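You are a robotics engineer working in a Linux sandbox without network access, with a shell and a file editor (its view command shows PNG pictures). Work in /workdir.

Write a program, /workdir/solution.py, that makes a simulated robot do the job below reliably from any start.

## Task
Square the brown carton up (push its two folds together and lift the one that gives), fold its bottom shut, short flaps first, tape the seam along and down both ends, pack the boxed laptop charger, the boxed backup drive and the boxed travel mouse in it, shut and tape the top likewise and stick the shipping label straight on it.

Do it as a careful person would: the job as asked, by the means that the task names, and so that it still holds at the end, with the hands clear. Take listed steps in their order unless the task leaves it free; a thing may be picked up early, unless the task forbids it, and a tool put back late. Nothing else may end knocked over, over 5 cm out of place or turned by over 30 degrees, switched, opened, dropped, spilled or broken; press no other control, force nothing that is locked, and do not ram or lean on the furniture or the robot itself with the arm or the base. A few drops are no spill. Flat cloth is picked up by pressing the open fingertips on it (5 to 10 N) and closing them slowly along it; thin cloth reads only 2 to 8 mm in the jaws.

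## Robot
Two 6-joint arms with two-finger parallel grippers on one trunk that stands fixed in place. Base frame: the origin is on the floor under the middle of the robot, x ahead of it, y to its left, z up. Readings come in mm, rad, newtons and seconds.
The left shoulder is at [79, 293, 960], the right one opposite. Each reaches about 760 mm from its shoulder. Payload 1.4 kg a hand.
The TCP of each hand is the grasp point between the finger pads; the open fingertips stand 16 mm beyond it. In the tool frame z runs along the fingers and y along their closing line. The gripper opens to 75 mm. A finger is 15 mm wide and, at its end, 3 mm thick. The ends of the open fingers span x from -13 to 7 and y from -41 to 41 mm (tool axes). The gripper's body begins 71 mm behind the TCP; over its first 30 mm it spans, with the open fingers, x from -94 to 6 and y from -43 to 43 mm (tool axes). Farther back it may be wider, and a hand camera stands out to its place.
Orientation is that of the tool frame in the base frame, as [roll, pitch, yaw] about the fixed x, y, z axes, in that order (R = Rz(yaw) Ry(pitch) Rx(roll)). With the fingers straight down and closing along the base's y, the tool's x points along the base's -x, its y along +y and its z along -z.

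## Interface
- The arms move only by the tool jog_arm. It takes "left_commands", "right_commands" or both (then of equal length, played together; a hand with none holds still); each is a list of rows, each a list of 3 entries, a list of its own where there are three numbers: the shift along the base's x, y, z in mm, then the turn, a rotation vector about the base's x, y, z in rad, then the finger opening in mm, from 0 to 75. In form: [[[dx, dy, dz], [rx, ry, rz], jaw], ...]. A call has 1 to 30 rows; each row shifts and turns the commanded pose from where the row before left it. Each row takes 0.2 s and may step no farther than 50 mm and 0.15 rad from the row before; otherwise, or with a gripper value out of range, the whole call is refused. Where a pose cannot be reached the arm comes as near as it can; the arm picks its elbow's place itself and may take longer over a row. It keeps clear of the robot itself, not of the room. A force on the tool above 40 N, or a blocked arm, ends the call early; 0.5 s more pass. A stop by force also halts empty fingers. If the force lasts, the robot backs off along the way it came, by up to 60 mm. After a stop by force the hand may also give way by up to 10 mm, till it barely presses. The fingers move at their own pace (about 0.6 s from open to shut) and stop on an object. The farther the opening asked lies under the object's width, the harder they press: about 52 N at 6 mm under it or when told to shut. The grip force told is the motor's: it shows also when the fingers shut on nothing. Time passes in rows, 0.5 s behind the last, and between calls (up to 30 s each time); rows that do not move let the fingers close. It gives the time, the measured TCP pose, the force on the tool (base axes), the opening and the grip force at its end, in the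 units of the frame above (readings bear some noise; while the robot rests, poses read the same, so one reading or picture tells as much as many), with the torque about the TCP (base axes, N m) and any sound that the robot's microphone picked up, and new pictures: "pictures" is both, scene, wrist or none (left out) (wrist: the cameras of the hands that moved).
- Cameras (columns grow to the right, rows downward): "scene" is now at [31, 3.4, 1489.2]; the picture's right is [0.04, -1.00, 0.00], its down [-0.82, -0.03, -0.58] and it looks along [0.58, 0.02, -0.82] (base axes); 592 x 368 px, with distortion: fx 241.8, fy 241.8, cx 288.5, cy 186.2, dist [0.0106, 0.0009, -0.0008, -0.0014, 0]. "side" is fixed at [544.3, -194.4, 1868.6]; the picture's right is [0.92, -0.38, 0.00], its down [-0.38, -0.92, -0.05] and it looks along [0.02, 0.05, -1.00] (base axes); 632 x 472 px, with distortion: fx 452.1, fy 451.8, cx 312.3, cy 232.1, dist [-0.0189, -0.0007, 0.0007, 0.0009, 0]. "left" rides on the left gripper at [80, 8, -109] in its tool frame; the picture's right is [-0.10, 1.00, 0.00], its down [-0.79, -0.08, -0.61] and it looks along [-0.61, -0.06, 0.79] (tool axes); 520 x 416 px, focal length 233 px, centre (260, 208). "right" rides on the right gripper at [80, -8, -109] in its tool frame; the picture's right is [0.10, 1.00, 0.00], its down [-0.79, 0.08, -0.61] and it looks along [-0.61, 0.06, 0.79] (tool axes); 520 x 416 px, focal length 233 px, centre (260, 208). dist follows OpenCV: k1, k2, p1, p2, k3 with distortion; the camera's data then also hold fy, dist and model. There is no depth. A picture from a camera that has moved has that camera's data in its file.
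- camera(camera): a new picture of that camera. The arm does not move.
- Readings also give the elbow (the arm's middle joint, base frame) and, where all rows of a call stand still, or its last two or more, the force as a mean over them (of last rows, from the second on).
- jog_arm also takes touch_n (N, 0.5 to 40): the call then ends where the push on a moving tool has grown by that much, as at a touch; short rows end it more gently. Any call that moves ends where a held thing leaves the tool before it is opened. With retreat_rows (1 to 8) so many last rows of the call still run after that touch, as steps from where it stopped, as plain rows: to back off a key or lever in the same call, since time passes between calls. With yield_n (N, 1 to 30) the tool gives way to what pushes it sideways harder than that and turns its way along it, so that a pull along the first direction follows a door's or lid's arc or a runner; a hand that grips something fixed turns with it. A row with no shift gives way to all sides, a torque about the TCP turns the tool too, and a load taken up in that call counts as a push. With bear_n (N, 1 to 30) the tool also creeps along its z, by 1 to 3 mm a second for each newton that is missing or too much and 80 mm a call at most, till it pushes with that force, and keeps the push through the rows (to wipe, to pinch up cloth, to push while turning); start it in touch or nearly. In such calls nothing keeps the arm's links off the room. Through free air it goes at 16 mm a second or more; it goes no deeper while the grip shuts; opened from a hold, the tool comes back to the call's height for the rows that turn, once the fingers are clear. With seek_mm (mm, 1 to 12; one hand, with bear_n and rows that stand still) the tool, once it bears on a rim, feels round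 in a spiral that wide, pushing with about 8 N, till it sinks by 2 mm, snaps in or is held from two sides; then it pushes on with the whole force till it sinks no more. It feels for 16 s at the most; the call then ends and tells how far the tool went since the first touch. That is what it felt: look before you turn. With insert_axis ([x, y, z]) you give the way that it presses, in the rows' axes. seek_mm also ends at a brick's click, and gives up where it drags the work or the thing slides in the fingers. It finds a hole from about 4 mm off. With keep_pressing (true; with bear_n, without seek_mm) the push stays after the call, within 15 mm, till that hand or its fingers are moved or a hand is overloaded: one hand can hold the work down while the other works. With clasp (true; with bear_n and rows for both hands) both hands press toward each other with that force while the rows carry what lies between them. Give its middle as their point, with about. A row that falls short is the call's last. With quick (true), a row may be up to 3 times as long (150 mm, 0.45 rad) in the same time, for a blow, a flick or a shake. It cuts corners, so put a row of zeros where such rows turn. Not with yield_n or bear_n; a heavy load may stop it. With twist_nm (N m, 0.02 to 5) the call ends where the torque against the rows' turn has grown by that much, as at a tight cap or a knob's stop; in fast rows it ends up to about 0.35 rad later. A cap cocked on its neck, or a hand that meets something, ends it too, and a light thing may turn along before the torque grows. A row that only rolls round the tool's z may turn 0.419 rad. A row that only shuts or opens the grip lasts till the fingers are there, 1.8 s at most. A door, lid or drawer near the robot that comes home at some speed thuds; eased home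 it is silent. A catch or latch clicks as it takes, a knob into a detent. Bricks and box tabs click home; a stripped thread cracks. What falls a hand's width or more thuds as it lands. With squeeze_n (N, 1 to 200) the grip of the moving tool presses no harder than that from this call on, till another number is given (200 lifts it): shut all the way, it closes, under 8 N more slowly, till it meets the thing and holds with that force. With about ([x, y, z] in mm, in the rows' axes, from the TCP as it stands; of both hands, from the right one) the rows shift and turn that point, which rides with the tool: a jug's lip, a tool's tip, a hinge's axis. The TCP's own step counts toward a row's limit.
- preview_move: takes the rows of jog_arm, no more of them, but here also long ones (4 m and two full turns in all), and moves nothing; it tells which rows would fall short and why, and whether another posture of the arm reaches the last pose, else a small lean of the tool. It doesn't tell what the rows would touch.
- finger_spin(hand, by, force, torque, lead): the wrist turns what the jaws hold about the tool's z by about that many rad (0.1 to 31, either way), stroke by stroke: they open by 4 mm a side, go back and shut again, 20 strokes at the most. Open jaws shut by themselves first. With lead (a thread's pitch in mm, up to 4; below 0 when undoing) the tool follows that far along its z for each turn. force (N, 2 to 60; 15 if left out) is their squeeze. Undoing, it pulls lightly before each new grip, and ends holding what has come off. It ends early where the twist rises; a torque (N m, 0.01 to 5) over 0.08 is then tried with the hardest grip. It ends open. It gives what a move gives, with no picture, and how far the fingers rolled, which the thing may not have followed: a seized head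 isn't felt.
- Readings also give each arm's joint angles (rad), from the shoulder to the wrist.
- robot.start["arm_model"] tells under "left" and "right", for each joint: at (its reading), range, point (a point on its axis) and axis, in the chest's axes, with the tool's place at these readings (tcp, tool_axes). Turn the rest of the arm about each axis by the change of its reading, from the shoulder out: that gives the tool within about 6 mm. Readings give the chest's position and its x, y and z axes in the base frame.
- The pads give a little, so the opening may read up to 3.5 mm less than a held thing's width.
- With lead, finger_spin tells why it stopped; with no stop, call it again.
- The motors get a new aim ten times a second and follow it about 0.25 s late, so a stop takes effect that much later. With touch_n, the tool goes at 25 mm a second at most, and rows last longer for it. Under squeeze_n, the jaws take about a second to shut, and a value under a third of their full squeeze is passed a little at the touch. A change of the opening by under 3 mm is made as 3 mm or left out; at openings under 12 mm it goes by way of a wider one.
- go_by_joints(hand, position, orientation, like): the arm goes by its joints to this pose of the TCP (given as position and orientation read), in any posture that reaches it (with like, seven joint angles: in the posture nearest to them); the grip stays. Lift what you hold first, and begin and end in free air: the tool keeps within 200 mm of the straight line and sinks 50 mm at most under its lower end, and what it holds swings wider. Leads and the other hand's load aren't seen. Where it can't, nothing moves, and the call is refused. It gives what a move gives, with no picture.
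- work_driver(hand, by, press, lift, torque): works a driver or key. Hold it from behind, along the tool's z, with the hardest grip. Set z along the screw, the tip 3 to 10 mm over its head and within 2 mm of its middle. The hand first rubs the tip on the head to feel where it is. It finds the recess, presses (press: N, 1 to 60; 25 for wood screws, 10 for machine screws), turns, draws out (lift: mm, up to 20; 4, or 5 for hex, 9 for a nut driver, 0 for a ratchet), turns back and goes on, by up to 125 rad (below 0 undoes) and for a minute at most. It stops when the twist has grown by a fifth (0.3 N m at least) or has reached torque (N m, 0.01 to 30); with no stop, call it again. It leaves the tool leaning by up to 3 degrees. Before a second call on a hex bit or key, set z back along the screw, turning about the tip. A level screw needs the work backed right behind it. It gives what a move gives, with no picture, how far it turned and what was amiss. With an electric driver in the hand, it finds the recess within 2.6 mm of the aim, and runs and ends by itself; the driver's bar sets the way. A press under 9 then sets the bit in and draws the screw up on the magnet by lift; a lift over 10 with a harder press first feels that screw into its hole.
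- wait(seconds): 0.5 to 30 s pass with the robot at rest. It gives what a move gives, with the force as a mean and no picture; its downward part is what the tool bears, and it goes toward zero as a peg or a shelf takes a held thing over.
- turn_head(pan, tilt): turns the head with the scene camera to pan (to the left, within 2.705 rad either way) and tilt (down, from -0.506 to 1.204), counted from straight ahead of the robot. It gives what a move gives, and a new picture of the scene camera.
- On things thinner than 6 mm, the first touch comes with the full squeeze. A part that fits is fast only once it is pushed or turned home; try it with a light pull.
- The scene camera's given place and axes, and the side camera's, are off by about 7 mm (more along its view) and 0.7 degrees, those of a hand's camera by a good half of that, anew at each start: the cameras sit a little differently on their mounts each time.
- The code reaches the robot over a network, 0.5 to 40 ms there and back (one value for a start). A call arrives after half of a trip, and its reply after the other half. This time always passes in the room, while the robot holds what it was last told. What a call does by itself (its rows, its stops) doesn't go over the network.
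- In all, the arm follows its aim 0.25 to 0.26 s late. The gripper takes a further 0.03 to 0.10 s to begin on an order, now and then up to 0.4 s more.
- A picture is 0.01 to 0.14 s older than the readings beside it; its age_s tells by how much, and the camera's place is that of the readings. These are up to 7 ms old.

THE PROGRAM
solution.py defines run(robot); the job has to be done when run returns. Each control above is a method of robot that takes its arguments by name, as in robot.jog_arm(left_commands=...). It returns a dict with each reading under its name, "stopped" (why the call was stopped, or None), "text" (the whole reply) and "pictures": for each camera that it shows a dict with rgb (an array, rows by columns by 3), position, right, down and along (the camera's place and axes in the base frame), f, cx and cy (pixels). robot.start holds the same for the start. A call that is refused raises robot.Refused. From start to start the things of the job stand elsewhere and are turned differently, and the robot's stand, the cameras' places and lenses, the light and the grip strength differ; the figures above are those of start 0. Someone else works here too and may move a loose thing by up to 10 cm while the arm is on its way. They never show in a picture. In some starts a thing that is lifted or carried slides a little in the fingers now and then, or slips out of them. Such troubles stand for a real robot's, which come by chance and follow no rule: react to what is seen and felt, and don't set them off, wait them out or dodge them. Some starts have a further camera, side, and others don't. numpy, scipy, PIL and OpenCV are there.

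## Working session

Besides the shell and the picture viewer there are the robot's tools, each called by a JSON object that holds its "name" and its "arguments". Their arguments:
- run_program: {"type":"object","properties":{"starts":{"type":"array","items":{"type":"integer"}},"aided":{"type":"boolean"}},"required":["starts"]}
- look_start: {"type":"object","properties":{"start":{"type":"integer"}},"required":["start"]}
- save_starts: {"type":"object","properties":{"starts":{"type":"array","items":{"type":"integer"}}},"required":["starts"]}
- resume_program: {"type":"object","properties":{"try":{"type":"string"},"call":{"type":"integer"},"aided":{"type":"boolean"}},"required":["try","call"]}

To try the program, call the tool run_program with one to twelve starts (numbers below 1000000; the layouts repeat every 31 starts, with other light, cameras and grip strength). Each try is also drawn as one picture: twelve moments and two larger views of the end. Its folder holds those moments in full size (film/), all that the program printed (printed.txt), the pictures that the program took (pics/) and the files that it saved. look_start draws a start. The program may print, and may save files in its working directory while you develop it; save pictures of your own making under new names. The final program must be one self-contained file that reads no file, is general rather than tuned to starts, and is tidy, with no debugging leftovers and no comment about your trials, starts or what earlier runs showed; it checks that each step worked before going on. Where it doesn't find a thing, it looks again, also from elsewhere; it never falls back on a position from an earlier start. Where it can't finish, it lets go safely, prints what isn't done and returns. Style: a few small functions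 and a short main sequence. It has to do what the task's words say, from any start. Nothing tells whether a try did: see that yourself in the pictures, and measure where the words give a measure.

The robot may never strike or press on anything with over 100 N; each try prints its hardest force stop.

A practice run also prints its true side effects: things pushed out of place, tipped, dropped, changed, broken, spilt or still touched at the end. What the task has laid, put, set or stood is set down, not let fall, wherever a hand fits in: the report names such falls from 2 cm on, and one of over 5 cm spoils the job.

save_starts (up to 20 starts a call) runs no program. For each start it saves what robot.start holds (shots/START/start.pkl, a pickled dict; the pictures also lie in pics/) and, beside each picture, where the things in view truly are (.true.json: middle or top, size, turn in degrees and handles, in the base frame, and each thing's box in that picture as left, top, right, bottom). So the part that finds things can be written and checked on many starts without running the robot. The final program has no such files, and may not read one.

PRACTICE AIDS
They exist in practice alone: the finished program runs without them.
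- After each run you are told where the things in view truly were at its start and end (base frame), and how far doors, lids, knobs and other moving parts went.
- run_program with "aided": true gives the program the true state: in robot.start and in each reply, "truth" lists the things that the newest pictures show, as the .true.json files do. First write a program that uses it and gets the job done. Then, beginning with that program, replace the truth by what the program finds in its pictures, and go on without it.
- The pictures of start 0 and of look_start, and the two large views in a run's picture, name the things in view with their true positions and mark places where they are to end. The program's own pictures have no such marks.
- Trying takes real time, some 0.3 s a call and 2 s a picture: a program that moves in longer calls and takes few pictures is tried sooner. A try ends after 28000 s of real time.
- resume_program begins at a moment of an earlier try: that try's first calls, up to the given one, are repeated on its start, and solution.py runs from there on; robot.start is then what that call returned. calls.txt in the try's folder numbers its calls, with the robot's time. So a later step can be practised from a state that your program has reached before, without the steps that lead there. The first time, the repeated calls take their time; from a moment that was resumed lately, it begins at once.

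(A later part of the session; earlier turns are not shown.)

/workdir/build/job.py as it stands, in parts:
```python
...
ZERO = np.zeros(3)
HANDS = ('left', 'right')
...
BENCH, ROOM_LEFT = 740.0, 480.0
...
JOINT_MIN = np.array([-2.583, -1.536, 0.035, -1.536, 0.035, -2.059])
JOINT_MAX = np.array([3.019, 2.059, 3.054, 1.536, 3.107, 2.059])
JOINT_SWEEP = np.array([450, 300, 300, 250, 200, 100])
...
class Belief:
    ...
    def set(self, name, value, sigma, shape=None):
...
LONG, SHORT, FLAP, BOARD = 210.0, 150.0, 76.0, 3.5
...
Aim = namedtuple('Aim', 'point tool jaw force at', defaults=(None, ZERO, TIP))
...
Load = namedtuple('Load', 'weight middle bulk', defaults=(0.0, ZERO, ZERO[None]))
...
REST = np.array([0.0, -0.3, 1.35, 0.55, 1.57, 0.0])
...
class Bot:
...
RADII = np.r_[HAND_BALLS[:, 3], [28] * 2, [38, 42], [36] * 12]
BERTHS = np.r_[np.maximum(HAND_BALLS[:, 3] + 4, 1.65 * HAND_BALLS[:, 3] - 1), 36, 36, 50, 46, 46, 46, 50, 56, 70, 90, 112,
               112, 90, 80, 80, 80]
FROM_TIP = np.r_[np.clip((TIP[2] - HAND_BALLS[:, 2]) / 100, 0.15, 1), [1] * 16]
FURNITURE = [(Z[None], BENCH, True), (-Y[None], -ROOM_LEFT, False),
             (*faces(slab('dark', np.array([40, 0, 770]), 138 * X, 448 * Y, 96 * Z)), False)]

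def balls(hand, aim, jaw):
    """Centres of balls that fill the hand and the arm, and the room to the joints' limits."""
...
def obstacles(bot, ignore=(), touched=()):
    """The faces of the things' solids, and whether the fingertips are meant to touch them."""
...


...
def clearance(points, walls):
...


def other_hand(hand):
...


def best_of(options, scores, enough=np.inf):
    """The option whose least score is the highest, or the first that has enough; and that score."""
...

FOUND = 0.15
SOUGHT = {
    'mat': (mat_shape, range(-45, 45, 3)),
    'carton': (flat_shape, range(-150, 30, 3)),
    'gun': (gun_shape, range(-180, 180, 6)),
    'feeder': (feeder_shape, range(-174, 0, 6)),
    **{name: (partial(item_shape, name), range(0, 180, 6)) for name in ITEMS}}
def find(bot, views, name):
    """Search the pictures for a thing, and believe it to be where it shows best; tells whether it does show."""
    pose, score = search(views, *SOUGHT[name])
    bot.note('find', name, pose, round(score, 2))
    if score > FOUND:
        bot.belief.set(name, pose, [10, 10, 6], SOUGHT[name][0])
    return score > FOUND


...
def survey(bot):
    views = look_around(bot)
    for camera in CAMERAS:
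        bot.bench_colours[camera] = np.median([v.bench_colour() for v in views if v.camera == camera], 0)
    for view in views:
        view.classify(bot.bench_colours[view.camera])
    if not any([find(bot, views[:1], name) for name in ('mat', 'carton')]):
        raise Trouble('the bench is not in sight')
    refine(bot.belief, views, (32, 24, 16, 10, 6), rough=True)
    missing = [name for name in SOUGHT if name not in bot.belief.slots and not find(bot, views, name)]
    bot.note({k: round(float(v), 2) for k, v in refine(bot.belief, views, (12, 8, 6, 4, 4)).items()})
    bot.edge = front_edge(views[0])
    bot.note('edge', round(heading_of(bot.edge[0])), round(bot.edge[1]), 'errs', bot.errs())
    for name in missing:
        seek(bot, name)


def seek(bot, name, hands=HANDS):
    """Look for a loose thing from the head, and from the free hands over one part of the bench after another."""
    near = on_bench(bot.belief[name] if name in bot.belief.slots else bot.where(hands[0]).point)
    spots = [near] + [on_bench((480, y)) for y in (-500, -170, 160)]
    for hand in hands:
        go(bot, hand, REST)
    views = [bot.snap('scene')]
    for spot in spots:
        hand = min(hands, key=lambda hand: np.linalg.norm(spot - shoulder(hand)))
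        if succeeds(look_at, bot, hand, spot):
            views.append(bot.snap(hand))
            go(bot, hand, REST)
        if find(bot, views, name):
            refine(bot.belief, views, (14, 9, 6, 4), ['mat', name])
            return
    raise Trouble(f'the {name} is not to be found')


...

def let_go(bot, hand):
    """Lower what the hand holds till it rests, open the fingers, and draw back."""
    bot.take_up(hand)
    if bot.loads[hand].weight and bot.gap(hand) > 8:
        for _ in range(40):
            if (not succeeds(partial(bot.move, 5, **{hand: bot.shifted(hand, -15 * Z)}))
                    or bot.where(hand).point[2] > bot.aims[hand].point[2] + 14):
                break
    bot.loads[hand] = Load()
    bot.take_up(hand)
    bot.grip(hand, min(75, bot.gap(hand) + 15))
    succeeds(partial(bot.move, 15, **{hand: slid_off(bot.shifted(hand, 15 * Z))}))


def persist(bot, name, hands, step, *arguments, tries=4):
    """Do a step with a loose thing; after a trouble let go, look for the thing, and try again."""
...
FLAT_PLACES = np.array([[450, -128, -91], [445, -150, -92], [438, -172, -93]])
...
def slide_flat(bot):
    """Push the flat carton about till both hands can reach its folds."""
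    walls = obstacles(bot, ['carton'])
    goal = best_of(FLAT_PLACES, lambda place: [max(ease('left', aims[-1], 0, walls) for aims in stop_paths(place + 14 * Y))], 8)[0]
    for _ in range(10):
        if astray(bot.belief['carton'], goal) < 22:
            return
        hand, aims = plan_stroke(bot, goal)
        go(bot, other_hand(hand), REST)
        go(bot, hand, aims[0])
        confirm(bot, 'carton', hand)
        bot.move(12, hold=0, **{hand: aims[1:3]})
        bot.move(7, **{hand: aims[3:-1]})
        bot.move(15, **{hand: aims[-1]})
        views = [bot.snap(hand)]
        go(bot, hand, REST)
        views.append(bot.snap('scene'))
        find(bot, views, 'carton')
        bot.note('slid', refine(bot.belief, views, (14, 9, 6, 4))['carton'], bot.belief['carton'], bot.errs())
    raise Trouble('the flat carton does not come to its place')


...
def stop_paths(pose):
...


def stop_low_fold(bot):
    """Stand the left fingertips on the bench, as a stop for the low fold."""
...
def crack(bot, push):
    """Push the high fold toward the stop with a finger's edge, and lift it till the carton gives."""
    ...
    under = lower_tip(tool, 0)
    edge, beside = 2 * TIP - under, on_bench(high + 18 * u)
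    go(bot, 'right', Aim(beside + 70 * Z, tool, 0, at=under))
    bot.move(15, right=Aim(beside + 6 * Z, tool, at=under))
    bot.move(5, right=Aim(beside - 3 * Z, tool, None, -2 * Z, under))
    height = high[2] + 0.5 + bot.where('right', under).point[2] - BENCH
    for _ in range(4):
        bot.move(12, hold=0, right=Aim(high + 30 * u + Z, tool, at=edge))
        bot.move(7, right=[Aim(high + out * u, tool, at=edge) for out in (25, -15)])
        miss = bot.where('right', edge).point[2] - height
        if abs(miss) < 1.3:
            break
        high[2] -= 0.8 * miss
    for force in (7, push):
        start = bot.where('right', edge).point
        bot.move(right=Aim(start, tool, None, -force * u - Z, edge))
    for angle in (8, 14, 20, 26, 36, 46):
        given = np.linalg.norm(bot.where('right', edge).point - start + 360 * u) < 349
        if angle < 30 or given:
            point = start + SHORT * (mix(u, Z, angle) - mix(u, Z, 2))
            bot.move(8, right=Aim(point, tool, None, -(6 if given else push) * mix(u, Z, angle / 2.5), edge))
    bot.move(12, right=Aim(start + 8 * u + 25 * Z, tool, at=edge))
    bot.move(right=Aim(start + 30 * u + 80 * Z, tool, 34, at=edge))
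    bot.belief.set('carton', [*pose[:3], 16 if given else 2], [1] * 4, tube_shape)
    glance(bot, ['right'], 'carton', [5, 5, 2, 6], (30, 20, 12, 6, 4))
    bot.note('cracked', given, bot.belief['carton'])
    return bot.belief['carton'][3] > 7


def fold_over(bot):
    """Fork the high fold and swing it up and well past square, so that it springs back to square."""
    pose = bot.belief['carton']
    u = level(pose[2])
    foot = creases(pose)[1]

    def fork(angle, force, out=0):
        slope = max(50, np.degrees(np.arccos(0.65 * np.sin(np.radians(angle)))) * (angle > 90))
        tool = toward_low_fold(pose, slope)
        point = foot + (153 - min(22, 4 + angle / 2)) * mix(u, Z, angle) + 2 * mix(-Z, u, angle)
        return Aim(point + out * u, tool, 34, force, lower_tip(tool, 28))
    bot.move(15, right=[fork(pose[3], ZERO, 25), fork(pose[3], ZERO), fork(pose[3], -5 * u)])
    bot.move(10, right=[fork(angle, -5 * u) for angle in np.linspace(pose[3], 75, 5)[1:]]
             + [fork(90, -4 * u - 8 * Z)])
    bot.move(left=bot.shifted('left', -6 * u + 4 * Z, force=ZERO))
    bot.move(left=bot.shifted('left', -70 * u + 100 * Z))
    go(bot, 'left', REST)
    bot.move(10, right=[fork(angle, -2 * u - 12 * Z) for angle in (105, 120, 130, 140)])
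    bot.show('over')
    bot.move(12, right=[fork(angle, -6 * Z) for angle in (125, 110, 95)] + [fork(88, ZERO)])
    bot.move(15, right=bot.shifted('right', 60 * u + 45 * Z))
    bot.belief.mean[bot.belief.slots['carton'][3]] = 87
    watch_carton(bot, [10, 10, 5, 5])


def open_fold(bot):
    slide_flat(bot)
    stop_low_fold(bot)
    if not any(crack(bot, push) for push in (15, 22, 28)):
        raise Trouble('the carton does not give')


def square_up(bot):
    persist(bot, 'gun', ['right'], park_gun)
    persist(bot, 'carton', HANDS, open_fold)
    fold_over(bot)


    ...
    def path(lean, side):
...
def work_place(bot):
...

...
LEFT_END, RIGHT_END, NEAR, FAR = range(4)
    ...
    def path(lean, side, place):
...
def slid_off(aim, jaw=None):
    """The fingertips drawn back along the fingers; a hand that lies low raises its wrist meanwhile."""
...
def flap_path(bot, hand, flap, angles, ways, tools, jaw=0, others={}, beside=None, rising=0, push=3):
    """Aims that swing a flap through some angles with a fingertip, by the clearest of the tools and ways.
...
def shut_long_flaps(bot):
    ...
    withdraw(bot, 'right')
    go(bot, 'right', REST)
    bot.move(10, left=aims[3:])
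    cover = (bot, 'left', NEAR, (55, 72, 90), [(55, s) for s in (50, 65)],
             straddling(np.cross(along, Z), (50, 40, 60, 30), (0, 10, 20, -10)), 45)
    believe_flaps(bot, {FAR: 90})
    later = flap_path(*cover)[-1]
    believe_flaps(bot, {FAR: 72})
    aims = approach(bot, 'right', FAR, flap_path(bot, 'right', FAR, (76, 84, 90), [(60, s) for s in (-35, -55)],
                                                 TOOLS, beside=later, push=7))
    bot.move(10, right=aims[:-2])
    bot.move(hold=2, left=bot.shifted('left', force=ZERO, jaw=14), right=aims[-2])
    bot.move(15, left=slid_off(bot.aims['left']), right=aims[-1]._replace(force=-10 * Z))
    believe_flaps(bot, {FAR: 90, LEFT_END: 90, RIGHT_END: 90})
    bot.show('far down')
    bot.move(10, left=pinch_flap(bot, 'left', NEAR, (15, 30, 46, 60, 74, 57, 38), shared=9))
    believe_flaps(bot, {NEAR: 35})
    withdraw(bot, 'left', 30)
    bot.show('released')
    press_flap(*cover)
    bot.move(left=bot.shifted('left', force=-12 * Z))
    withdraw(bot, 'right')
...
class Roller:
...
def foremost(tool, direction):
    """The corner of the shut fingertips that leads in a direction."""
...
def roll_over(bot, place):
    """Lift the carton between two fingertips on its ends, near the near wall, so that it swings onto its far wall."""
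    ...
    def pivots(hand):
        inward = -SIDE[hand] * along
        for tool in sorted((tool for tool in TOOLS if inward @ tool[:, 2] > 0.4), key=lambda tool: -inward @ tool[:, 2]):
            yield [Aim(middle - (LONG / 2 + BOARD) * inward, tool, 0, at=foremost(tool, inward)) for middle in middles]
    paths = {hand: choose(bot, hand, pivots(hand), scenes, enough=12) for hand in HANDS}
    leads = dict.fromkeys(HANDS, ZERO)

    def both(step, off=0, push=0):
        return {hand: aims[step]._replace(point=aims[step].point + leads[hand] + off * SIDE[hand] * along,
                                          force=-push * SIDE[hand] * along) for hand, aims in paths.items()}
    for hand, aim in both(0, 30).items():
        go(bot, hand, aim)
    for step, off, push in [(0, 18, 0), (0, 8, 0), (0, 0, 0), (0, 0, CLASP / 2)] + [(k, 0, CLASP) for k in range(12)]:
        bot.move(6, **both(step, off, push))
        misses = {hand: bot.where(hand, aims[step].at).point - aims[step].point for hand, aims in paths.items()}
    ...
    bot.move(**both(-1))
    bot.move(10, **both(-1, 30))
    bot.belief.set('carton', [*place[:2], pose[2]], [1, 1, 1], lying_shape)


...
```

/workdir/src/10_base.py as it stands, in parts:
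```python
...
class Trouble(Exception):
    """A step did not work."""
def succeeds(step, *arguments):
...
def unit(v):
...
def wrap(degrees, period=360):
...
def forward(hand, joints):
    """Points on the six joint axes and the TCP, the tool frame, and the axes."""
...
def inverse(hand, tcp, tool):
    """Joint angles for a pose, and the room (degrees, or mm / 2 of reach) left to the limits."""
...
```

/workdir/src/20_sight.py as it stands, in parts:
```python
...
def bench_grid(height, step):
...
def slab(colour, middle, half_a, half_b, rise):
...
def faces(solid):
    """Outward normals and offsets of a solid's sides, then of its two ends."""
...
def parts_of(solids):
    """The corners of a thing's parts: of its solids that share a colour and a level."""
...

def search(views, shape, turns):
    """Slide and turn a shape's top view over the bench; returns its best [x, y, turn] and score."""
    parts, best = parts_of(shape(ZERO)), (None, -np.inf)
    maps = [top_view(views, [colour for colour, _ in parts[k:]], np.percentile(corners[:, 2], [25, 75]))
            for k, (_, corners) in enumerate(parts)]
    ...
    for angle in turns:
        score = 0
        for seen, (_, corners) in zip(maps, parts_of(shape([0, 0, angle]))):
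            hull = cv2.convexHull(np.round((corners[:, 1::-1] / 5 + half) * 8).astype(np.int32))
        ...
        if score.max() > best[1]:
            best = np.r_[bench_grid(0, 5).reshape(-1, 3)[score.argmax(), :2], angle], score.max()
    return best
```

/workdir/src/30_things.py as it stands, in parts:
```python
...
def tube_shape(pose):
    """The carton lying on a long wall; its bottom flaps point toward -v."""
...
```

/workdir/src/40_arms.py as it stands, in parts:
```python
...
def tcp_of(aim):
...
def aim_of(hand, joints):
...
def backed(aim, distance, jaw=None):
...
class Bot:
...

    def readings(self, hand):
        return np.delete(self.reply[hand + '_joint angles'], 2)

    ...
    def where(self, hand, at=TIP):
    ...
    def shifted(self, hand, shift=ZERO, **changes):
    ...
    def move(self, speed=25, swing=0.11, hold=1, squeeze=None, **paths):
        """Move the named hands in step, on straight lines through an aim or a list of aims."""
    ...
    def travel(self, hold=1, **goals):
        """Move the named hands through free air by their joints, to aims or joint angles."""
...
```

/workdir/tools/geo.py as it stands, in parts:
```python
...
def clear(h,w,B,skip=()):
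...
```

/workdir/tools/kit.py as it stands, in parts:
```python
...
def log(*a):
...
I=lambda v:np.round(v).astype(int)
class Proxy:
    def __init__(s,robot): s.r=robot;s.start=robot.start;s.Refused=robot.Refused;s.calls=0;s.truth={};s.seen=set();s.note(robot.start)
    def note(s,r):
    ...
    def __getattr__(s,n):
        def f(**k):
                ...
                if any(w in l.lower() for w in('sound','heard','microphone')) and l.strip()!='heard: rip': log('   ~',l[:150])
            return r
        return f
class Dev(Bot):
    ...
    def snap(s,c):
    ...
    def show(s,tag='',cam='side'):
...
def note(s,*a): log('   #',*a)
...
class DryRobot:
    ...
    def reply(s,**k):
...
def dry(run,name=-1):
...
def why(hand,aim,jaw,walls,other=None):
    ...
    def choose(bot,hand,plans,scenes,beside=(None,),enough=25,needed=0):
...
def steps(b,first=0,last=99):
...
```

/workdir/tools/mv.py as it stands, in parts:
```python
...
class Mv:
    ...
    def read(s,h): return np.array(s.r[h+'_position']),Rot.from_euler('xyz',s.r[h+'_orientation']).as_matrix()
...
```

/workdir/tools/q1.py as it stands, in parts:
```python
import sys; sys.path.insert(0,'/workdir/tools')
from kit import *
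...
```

```bash
cd /workdir; cat > tools/ed.py <<'EOF'
"ed('45_plan', old, new): exact replacement;  fn('45_plan', name, text): replace a top-level function"
import re
def ed(f,a,b):
    p='/workdir/src/%s.py'%f;s=open(p).read();assert s.count(a)==1,(f,s.count(a),a[:60]);open(p,'w').write(s.replace(a,b))
def fn(f,name,text):
    p='/workdir/src/%s.py'%f;s=open(p).read();m=re.search(r'^def %s\(.*?(?=\n\n\n|\n*\Z)'%name,s,re.S|re.M);assert m,name
    s=s[:m.start()]+text.strip('\n')+s[m.end():];open(p,'w').write(re.sub(r'\n{4,}','\n\n\n',s))
EOF
python3 - <<'EOF'
import sys;sys.path.insert(0,'/workdir/tools')
from ed import *
fn('45_plan','ease','''
def gap_round(centres, walls, other):
    """The least clearance of an arm's balls from obstacles and from the other arm's balls."""
    gaps = []
    for normals, offsets, touched in walls + FURNITURE:
        gap = (centres @ normals.T - offsets).max(1) - RADII
        gaps.append((gap + 2) / FROM_TIP if touched else gap)
    if other is not None:
        gaps.append((cdist(centres, other[0]) - BERTHS).min(1) - BERTHS)
    return np.min(gaps)


def ease(hand, aim, jaw, walls, other=None):
    """How freely the hand stands there: the least of its clearance (mm) and its joints' room."""
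    centres, room = balls(hand, aim, jaw)
    return min(2 * room, gap_round(centres, walls, other))
''')
fn('45_plan','go','''
def ways_between(hand, start, end):
    """Lists of joint angles to pass between two postures, the shortest first."""
    def above(joints):
        points, tool, _ = forward(hand, joints)
        lifted = [inverse(hand, points[-1] + up * Z - back * tool[:, 2], tool)[0]
                  for up, back in ((80, 0), (50, 60), (150, 30), (0, 60))]
        return [[], *([np.clip(q, JOINT_MIN + 0.05, JOINT_MAX - 0.05)] for q in lifted)]
    middles = [[], [(start + end) / 2 + [0, -0.3, -0.1, 0.2, 0, 0]], [(start + end) / 4 + REST / 2], [REST],
               [np.r_[q[0], REST[1:3], q[3:]] for q in (start, end)]]
    return sorted((a + b + c for a, b, c in product(above(start), middles, above(end))), key=len)


def go(bot, hand, goal):
    """Travel through free air to an aim or to joint angles, by the simplest way that is clear."""
    goal = goal if isinstance(goal, Aim) else aim_of(hand, goal)
    start, end = bot.joints(hand), inverse(hand, tcp_of(goal), goal.tool)[0]
    walls, mate, jaw = obstacles(bot), other_hand(hand), bot.jaws[hand] if goal.jaw is None else goal.jaw
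    other = balls(mate, bot.where(mate), bot.jaws[mate])

    def free(joints):
        aim = aim_of(hand, joints)
        return min(gap_round(balls(hand, aim, jaw)[0], walls, other),
                   clearance(tcp_of(aim) + bot.loads[hand].bulk @ aim.tool.T, walls + FURNITURE))
    ends = [(joints, free(joints)) for joints in (start, end)]

    @cache
    def spare(a, b):
        stops = np.linspace(a, b, int(abs(np.subtract(a, b)) @ JOINT_SWEEP / 25) + 3)[1:]
        return min(free(q) - min(20, *(gap + abs(q - there) @ JOINT_SWEEP / 12 for there, gap in ends)) for q in stops)

    def spares(way):
        stops = [tuple(q) for q in (start, *way, end)]
        return map(spare, stops, stops[1:])
    best, least = best_of(ways_between(hand, start, end), spares, -2)
    if least < -2: bot.note('way', hand, len(best), round(least), [round(gap) for _, gap in ends])  # DEV
    for joints in best:
        bot.travel(hold=0, **{hand: joints})
    bot.travel(**{hand: goal})
''')
# search with a hint
ed('20_sight','''def search(views, shape, turns):
    """Slide and turn a shape's top view over the bench; returns its best [x, y, turn] and score."""
    parts, best = parts_of(shape(ZERO)), (None, -np.inf)
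''','''def search(views, shape, turns, hint=(0, 0, 0)):
    """Slide and turn a shape's top view over the bench; returns its best [x, y, turn] and score.

    Poses near the hint are favoured.
    """
    parts, best, places = parts_of(shape(ZERO)), (None, -np.inf), bench_grid(0, 5)[..., :2]
''')
ed('20_sight','''        score = 0
        for seen,''','''        score = 0.12 * (np.linalg.norm(places - hint[:2], axis=2) < 12) * (abs(wrap(angle - hint[2], 180)) < 9)
        for seen,''')
ed('20_sight','bench_grid(0, 5).reshape(-1, 3)[score.argmax(), :2]','places.reshape(-1, 2)[score.argmax()]')
ed('50_survey','FOUND = 0.15\n','')
fn('50_survey','find','''
def find(bot, views, name, least=0.35):
    """Search the pictures for a thing, and believe it to be where it shows best; tells whether it does show."""
    pose, score = search(views, *SOUGHT[name])
    bot.note('find', name, pose, round(score, 2))
    if score > least:
        bot.belief.set(name, pose, [10, 10, 6], SOUGHT[name][0])
    return score > least
''')
ed('50_survey',"find(bot, views[:1], name) for name in ('mat', 'carton')","find(bot, views[:1], name, 0.1) for name in ('mat', 'carton')")
ed('50_survey','''    pose, score = search(views, *SOUGHT[name])
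    bot.note('confirm', name, round(score, 2), before, pose)
    if np.hypot(*(pose - before)[:2]) > 18 or''','''    pose, score = search(views, *SOUGHT[name], before)
    bot.note('confirm', name, round(score, 2), before, pose)
    if score < 0.25 or np.hypot(*(pose - before)[:2]) > 18 or''')
fn('50_survey','let_go','''
def let_go(bot, hand):
    """Lower what the hand holds till it rests, open the fingers, and draw back."""
    bot.aims[hand] = bot.where(hand)
    if bot.loads[hand].weight and bot.gap(hand) > 8:
        for _ in range(40):
            if (not succeeds(partial(bot.move, 5, **{hand: bot.shifted(hand, -15 * Z)}))
                    or bot.where(hand).point[2] > bot.aims[hand].point[2] + 14):
                break
    bot.loads[hand], bot.aims[hand] = Load(), bot.where(hand)
    if bot.aims[hand].point[2] < BENCH + 300:
        succeeds(bot.grip, hand, min(75, bot.gap(hand) + 15))
        succeeds(partial(bot.move, 15, **{hand: slid_off(bot.shifted(hand, 15 * Z))}))
''')
ed('50_survey','''    for hand in hands:
        go(bot, hand, REST)
    views = [bot.snap('scene')]
    for spot''','''    for hand in hands:
        go(bot, hand, REST)
        bot.anchor(hand)
    views = [bot.snap('scene')]
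    for spot''')
ed('40_arms','''    def readings(self, hand):''','''    def anchor(self, hand):
        """Command the hand's present goal anew as an absolute pose; it has to be in free air."""
        tcp, tool = self.sent[hand]
        try:
            self.reply = self.robot.go_by_joints(
                hand=hand, position=tcp.tolist(), orientation=Rotation.from_matrix(tool).as_euler('xyz').tolist(),
                like=list(self.reply[hand + '_joint angles']))
        except self.robot.Refused as refusal:
            self.note(refusal)

    def readings(self, hand):''')
# squaring
ed('61_slide','130.0','115.0')
ed('61_slide','''    goal = best_of(FLAT_PLACES, lambda place: [max(ease('left', aims[-1], 0, walls) for aims in stop_paths(place + 14 * Y))], 8)[0]
''','''
    def room(place):
        yield max(ease('left', aims[-1], 0, walls) for aims in stop_paths(place + 14 * Y))
        leaning = tube_shape([*(place + 20 * Y), 135])[-1].corners
        yield clearance(np.vstack(np.linspace(leaning, np.roll(leaning, 1, 0), 9)), walls) - 10
    goal = best_of(FLAT_PLACES, room, 8)[0]
''')
ed('62_square','for out in (25, -15)])','for out in (25, -20)])')
ed('62_square','''    for force in (7, push):
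        start = bot.where('right', edge).point
        bot.move(right=Aim(start, tool, None, -force * u - Z, edge))
''','''    for force in (7, 14, push):
        start = bot.where('right', edge).point
        start += np.cross(u, np.cross(bot.aims['right'].point - start, u))
        bot.move(right=Aim(start, tool, None, -force * u - Z, edge))
''')
ed('62_square',"return bot.belief['carton'][3] > 7","if bot.belief['carton'][3] < 5:\n        raise Trouble('the carton does not give')")
ed('62_square',"bot.move(10, right=[fork(angle, -2 * u - 12 * Z) for angle in (105, 120, 130, 140)])","succeeds(partial(bot.move, 10, right=[fork(angle, -2 * u - 11 * Z) for angle in (105, 120, 130, 138)]))")
fn('62_square','open_fold','''
def open_fold(bot, pushes):
    slide_flat(bot)
    stop_low_fold(bot)
    crack(bot, next(pushes))
''')
ed('62_square',"persist(bot, 'carton', HANDS, open_fold)","persist(bot, 'carton', HANDS, open_fold, cycle((22, 25, 28)), tries=6)")
ed('64_flaps','''flap_path(bot, 'right', FAR, (76, 84, 90), [(60, s) for s in (-35, -55)],
                                                 TOOLS, beside=later, push=7))
    bot.move(10, right=aims[:-2])
    bot.move(hold=2, left=bot.shifted('left', force=ZERO, jaw=14), right=aims[-2])
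    bot.move(15, left=slid_off(bot.aims['left']), right=aims[-1]._replace(force=-10 * Z))
''','''flap_path(bot, 'right', FAR, (75, 84, 90), [(60, s) for s in (-35, -55)],
                                                 TOOLS, beside=later, push=4))
    bot.move(10, right=aims[:-2])
    down = unit(aims[-3].force)
    bot.move(hold=2, left=bot.where('left')._replace(jaw=16),
             right=aims[-3]._replace(point=bot.where('right', aims[-3].at).point + down, force=7 * down))
    bot.show('open')
    bot.move(15, left=slid_off(bot.aims['left']))
    bot.show('away')
    bot.move(8, right=[aims[-2]._replace(force=2 * aims[-2].force), aims[-1]._replace(force=-10 * Z)])
''')
EOF
python3 - <<'EOF'
p='/workdir/tools/kit.py';s=open(p).read()
s=s.replace('''            return r
        return f''','''                elif n=='jog_arm' and not re.match(r'(time|left_|right_|chest|head pan|heard|$)',l) and l[:40] not in s.said: s.said.add(l[:40]);log('   ?',l[:500])
            return r
        return f''').replace("s.calls=0;s.truth={};s.seen=set();s.note","s.said=set();s.calls=0;s.truth={};s.seen=set();s.note")
open(p,'w').write(s)
EOF
cat tools/build.py; python3 tools/build.py; python3 - <<'EOF'
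import sys;sys.path.insert(0,'/workdir/tools')
from kit import *
import time
b=dry('107_start4',5);t=time.time()
try: roll_over(b,work_place(b))
except Exception as e: print(repr(e))
print(time.time()-t);print(open('/tmp/log.txt').read()[:900])
EOF
```

```text
import glob
src=''.join(open(f).read() for f in sorted(glob.glob('/workdir/src/*.py')))
open('/workdir/build/job.py','w').write(src)
Trouble('the carton has slipped from the fingertips')
1.318680763244629
   # ease left 12 (-40, 20, 0)
   # ease right 12 (80, 20, -180)
go:887 2 l [ 270   57 1218] e [0 0 0] [0 0 0] F [0 0 0] g75 
go:887 7 l [ 195  166 1627] e [0 0 0] [0 0 0] F [0 0 0] g75 
go:888 13 l [314 -99 840] e [0 0 0] [0 0 0] F [0 0 0] g2 
go:887 19 r [ 528 -287  909] e [0 0 0] [0 0 0] F [0 0 0] g75 !!2
go:888 21 r [ 522 -282  840] e [0 0 0] [0 0 0] F [0 0 0] g2 
   # clasp 0 [18  0  0] [-18   0   0] [0 0 0] [0 0 0]
   # clasp 0 [8 0 0] [-8  0  0] [0 0 0] [0 0 0]
   # clasp 0 [0 0 0] [0 0 0] [0 0 0] [0 0 0]
   # clasp 0 [-8  0 15] [ 9 -2 -4] [ 0  0 -9] [0 1 3]
   # clasp 0 [-16   0  21] [19 -3 -5] [  0   0 -22] [0 3 6]
```

```bash
cd /workdir; cat > /tmp/a.py <<'EOF'
import sys;sys.path.insert(0,'/workdir/tools')
from kit import *
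b=dry('107_start4',5)
old=job.best_of
def bo(options,scores,enough=np.inf):
    if enough==-2:
        for w in options[:12]: print([I(aim_of('left',q).point) for q in w],I(list(scores(w))))
        raise SystemExit
    return old(options,scores,enough)
job.best_of=bo
g=job.go
def go(bot,h,a): print(why(h,a,0,obstacles(bot)),why(h,bot.where(h),0,obstacles(bot)),I(bot.where(h).point),why(h,backed(a,60),0,obstacles(bot)),len(obstacles(bot)));g(bot,h,a)
job.go=go
roll_over(b,work_place(b))
EOF
python3 /tmp/a.py
```

```text
(np.float64(-7.48850549130907), '[  86    0 -124]~w2') (np.float64(46.42201608682461), 'room[ 46  23  63  61  81 -13]') [ 373  -53 1049] (np.float64(-50.679284114886286), '[  86    0 -124]~w2') 16
[] [-26]
[array([312, -97, 911])] [-16 -14]
[array([268, -61, 901])] [-36 -46]
[array([290, -79, 991])] [ 38 -22]
[array([268, -61, 851])] [-59 -53]
[array([ 372, -115, 1063])] [ 38 -25]
[array([ 520,   71, 1139])] [ 38 -23]
[array([ 440,  300, 1338])] [ 38 -20]
[array([ 388,  -63, 1138])] [ 38 -26]
[array([ 387,  -46, 1171])] [ 38 -26]
[array([ 374,  -42, 1194])] [ 38 -26]
[array([ 356,  -16, 1099])] [ 38 -25]
```

```bash
cd /workdir; python3 - <<'EOF'
import sys;sys.path.insert(0,'/workdir/tools')
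from ed import *
ed('68_turn','''            yield [Aim(middle - (LONG / 2 + BOARD) * inward, tool, 0, at=foremost(tool, inward)) for middle in middles]
    paths = {hand: choose(bot, hand, pivots(hand), scenes, enough=12) for hand in HANDS}
''','''            yield [Aim(middle - (LONG / 2 + BOARD + off) * inward, tool, 0, at=foremost(tool, inward))
                   for middle, off in zip(middles + middles[::11], [0] * 12 + [26] * 2)]
    paths = {hand: choose(bot, hand, pivots(hand), scenes + scenes[::11], enough=12)[:12] for hand in HANDS}
''')
ed('68_turn','both(0, 30)','both(0, 26)');ed('68_turn','both(-1, 30)','both(-1, 26)');ed('68_turn','(0, 18, 0), (0, 8, 0)','(0, 16, 0), (0, 8, 0)')
ed('45_plan','''138 * X, 448 * Y, 96 * Z)), False)]''','''138 * X, 448 * Y, 96 * Z)), False),
             (*faces(slab('dark', np.array([10, 0, 860]), 70 * X, 70 * Y, 700 * Z)), False)]''')
EOF
python3 tools/build.py; cat > /tmp/a.py <<'EOF'
import sys;sys.path.insert(0,'/workdir/tools')
from kit import *
b=dry('107_start4',5)
try: roll_over(b,work_place(b))
except Exception as e: print(repr(e))
print(open('/tmp/log.txt').read()[:600])
EOF
python3 /tmp/a.py; tools/sol <<'EOF'
steps(b,0,0)
for h in HANDS:
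    go(b,h,REST);p=b.sent[h][0];b.sent[h]=p+10*Z,b.sent[h][1];b.anchor(h);log('anchor',I(b.reply[h+'_position']-b.sent[h][0]),b.reply['time'],b.reply['text'][:200].replace('\n','|'))
steps(b,1)
EOF
```

```text
Trouble('the carton has slipped from the fingertips')
   # ease left 12 (-60, 20, 0)
   # ease right 12 (80, 20, -180)
go:888 4 l [299 -76 991] e [0 0 0] [0 0 0] F [0 0 0] g75 
go:889 6 l [ 317 -102  840] e [0 0 0] [0 0 0] F [0 0 0] g2 
go:888 13 r [ 523 -283  911] e [0 0 0] [0 0 0] F [0 0 0] g75 !!2
go:889 14 r [ 519 -279  840] e [0 0 0] [0 0 0] F [0 0 0] g2 
   # clasp 0 [16  0  0] [-16   0   0] [0 0 0] [0 0 0]
   # clasp 0 [8 0 0] [-8  0  0] [0 0 0] [0 0 0]
   # clasp 0 [0 0 0] [0 0 0] [0 0 0] [0 0 0]
   # clasp 0 [-11   5  16] [ 9 -2 -4] [ 0 -3 -9] [0 1 3]
   # clasp 0 [-20   8  23] [19 -3 -5] [  0  -8 -23] [0 3 6]
```

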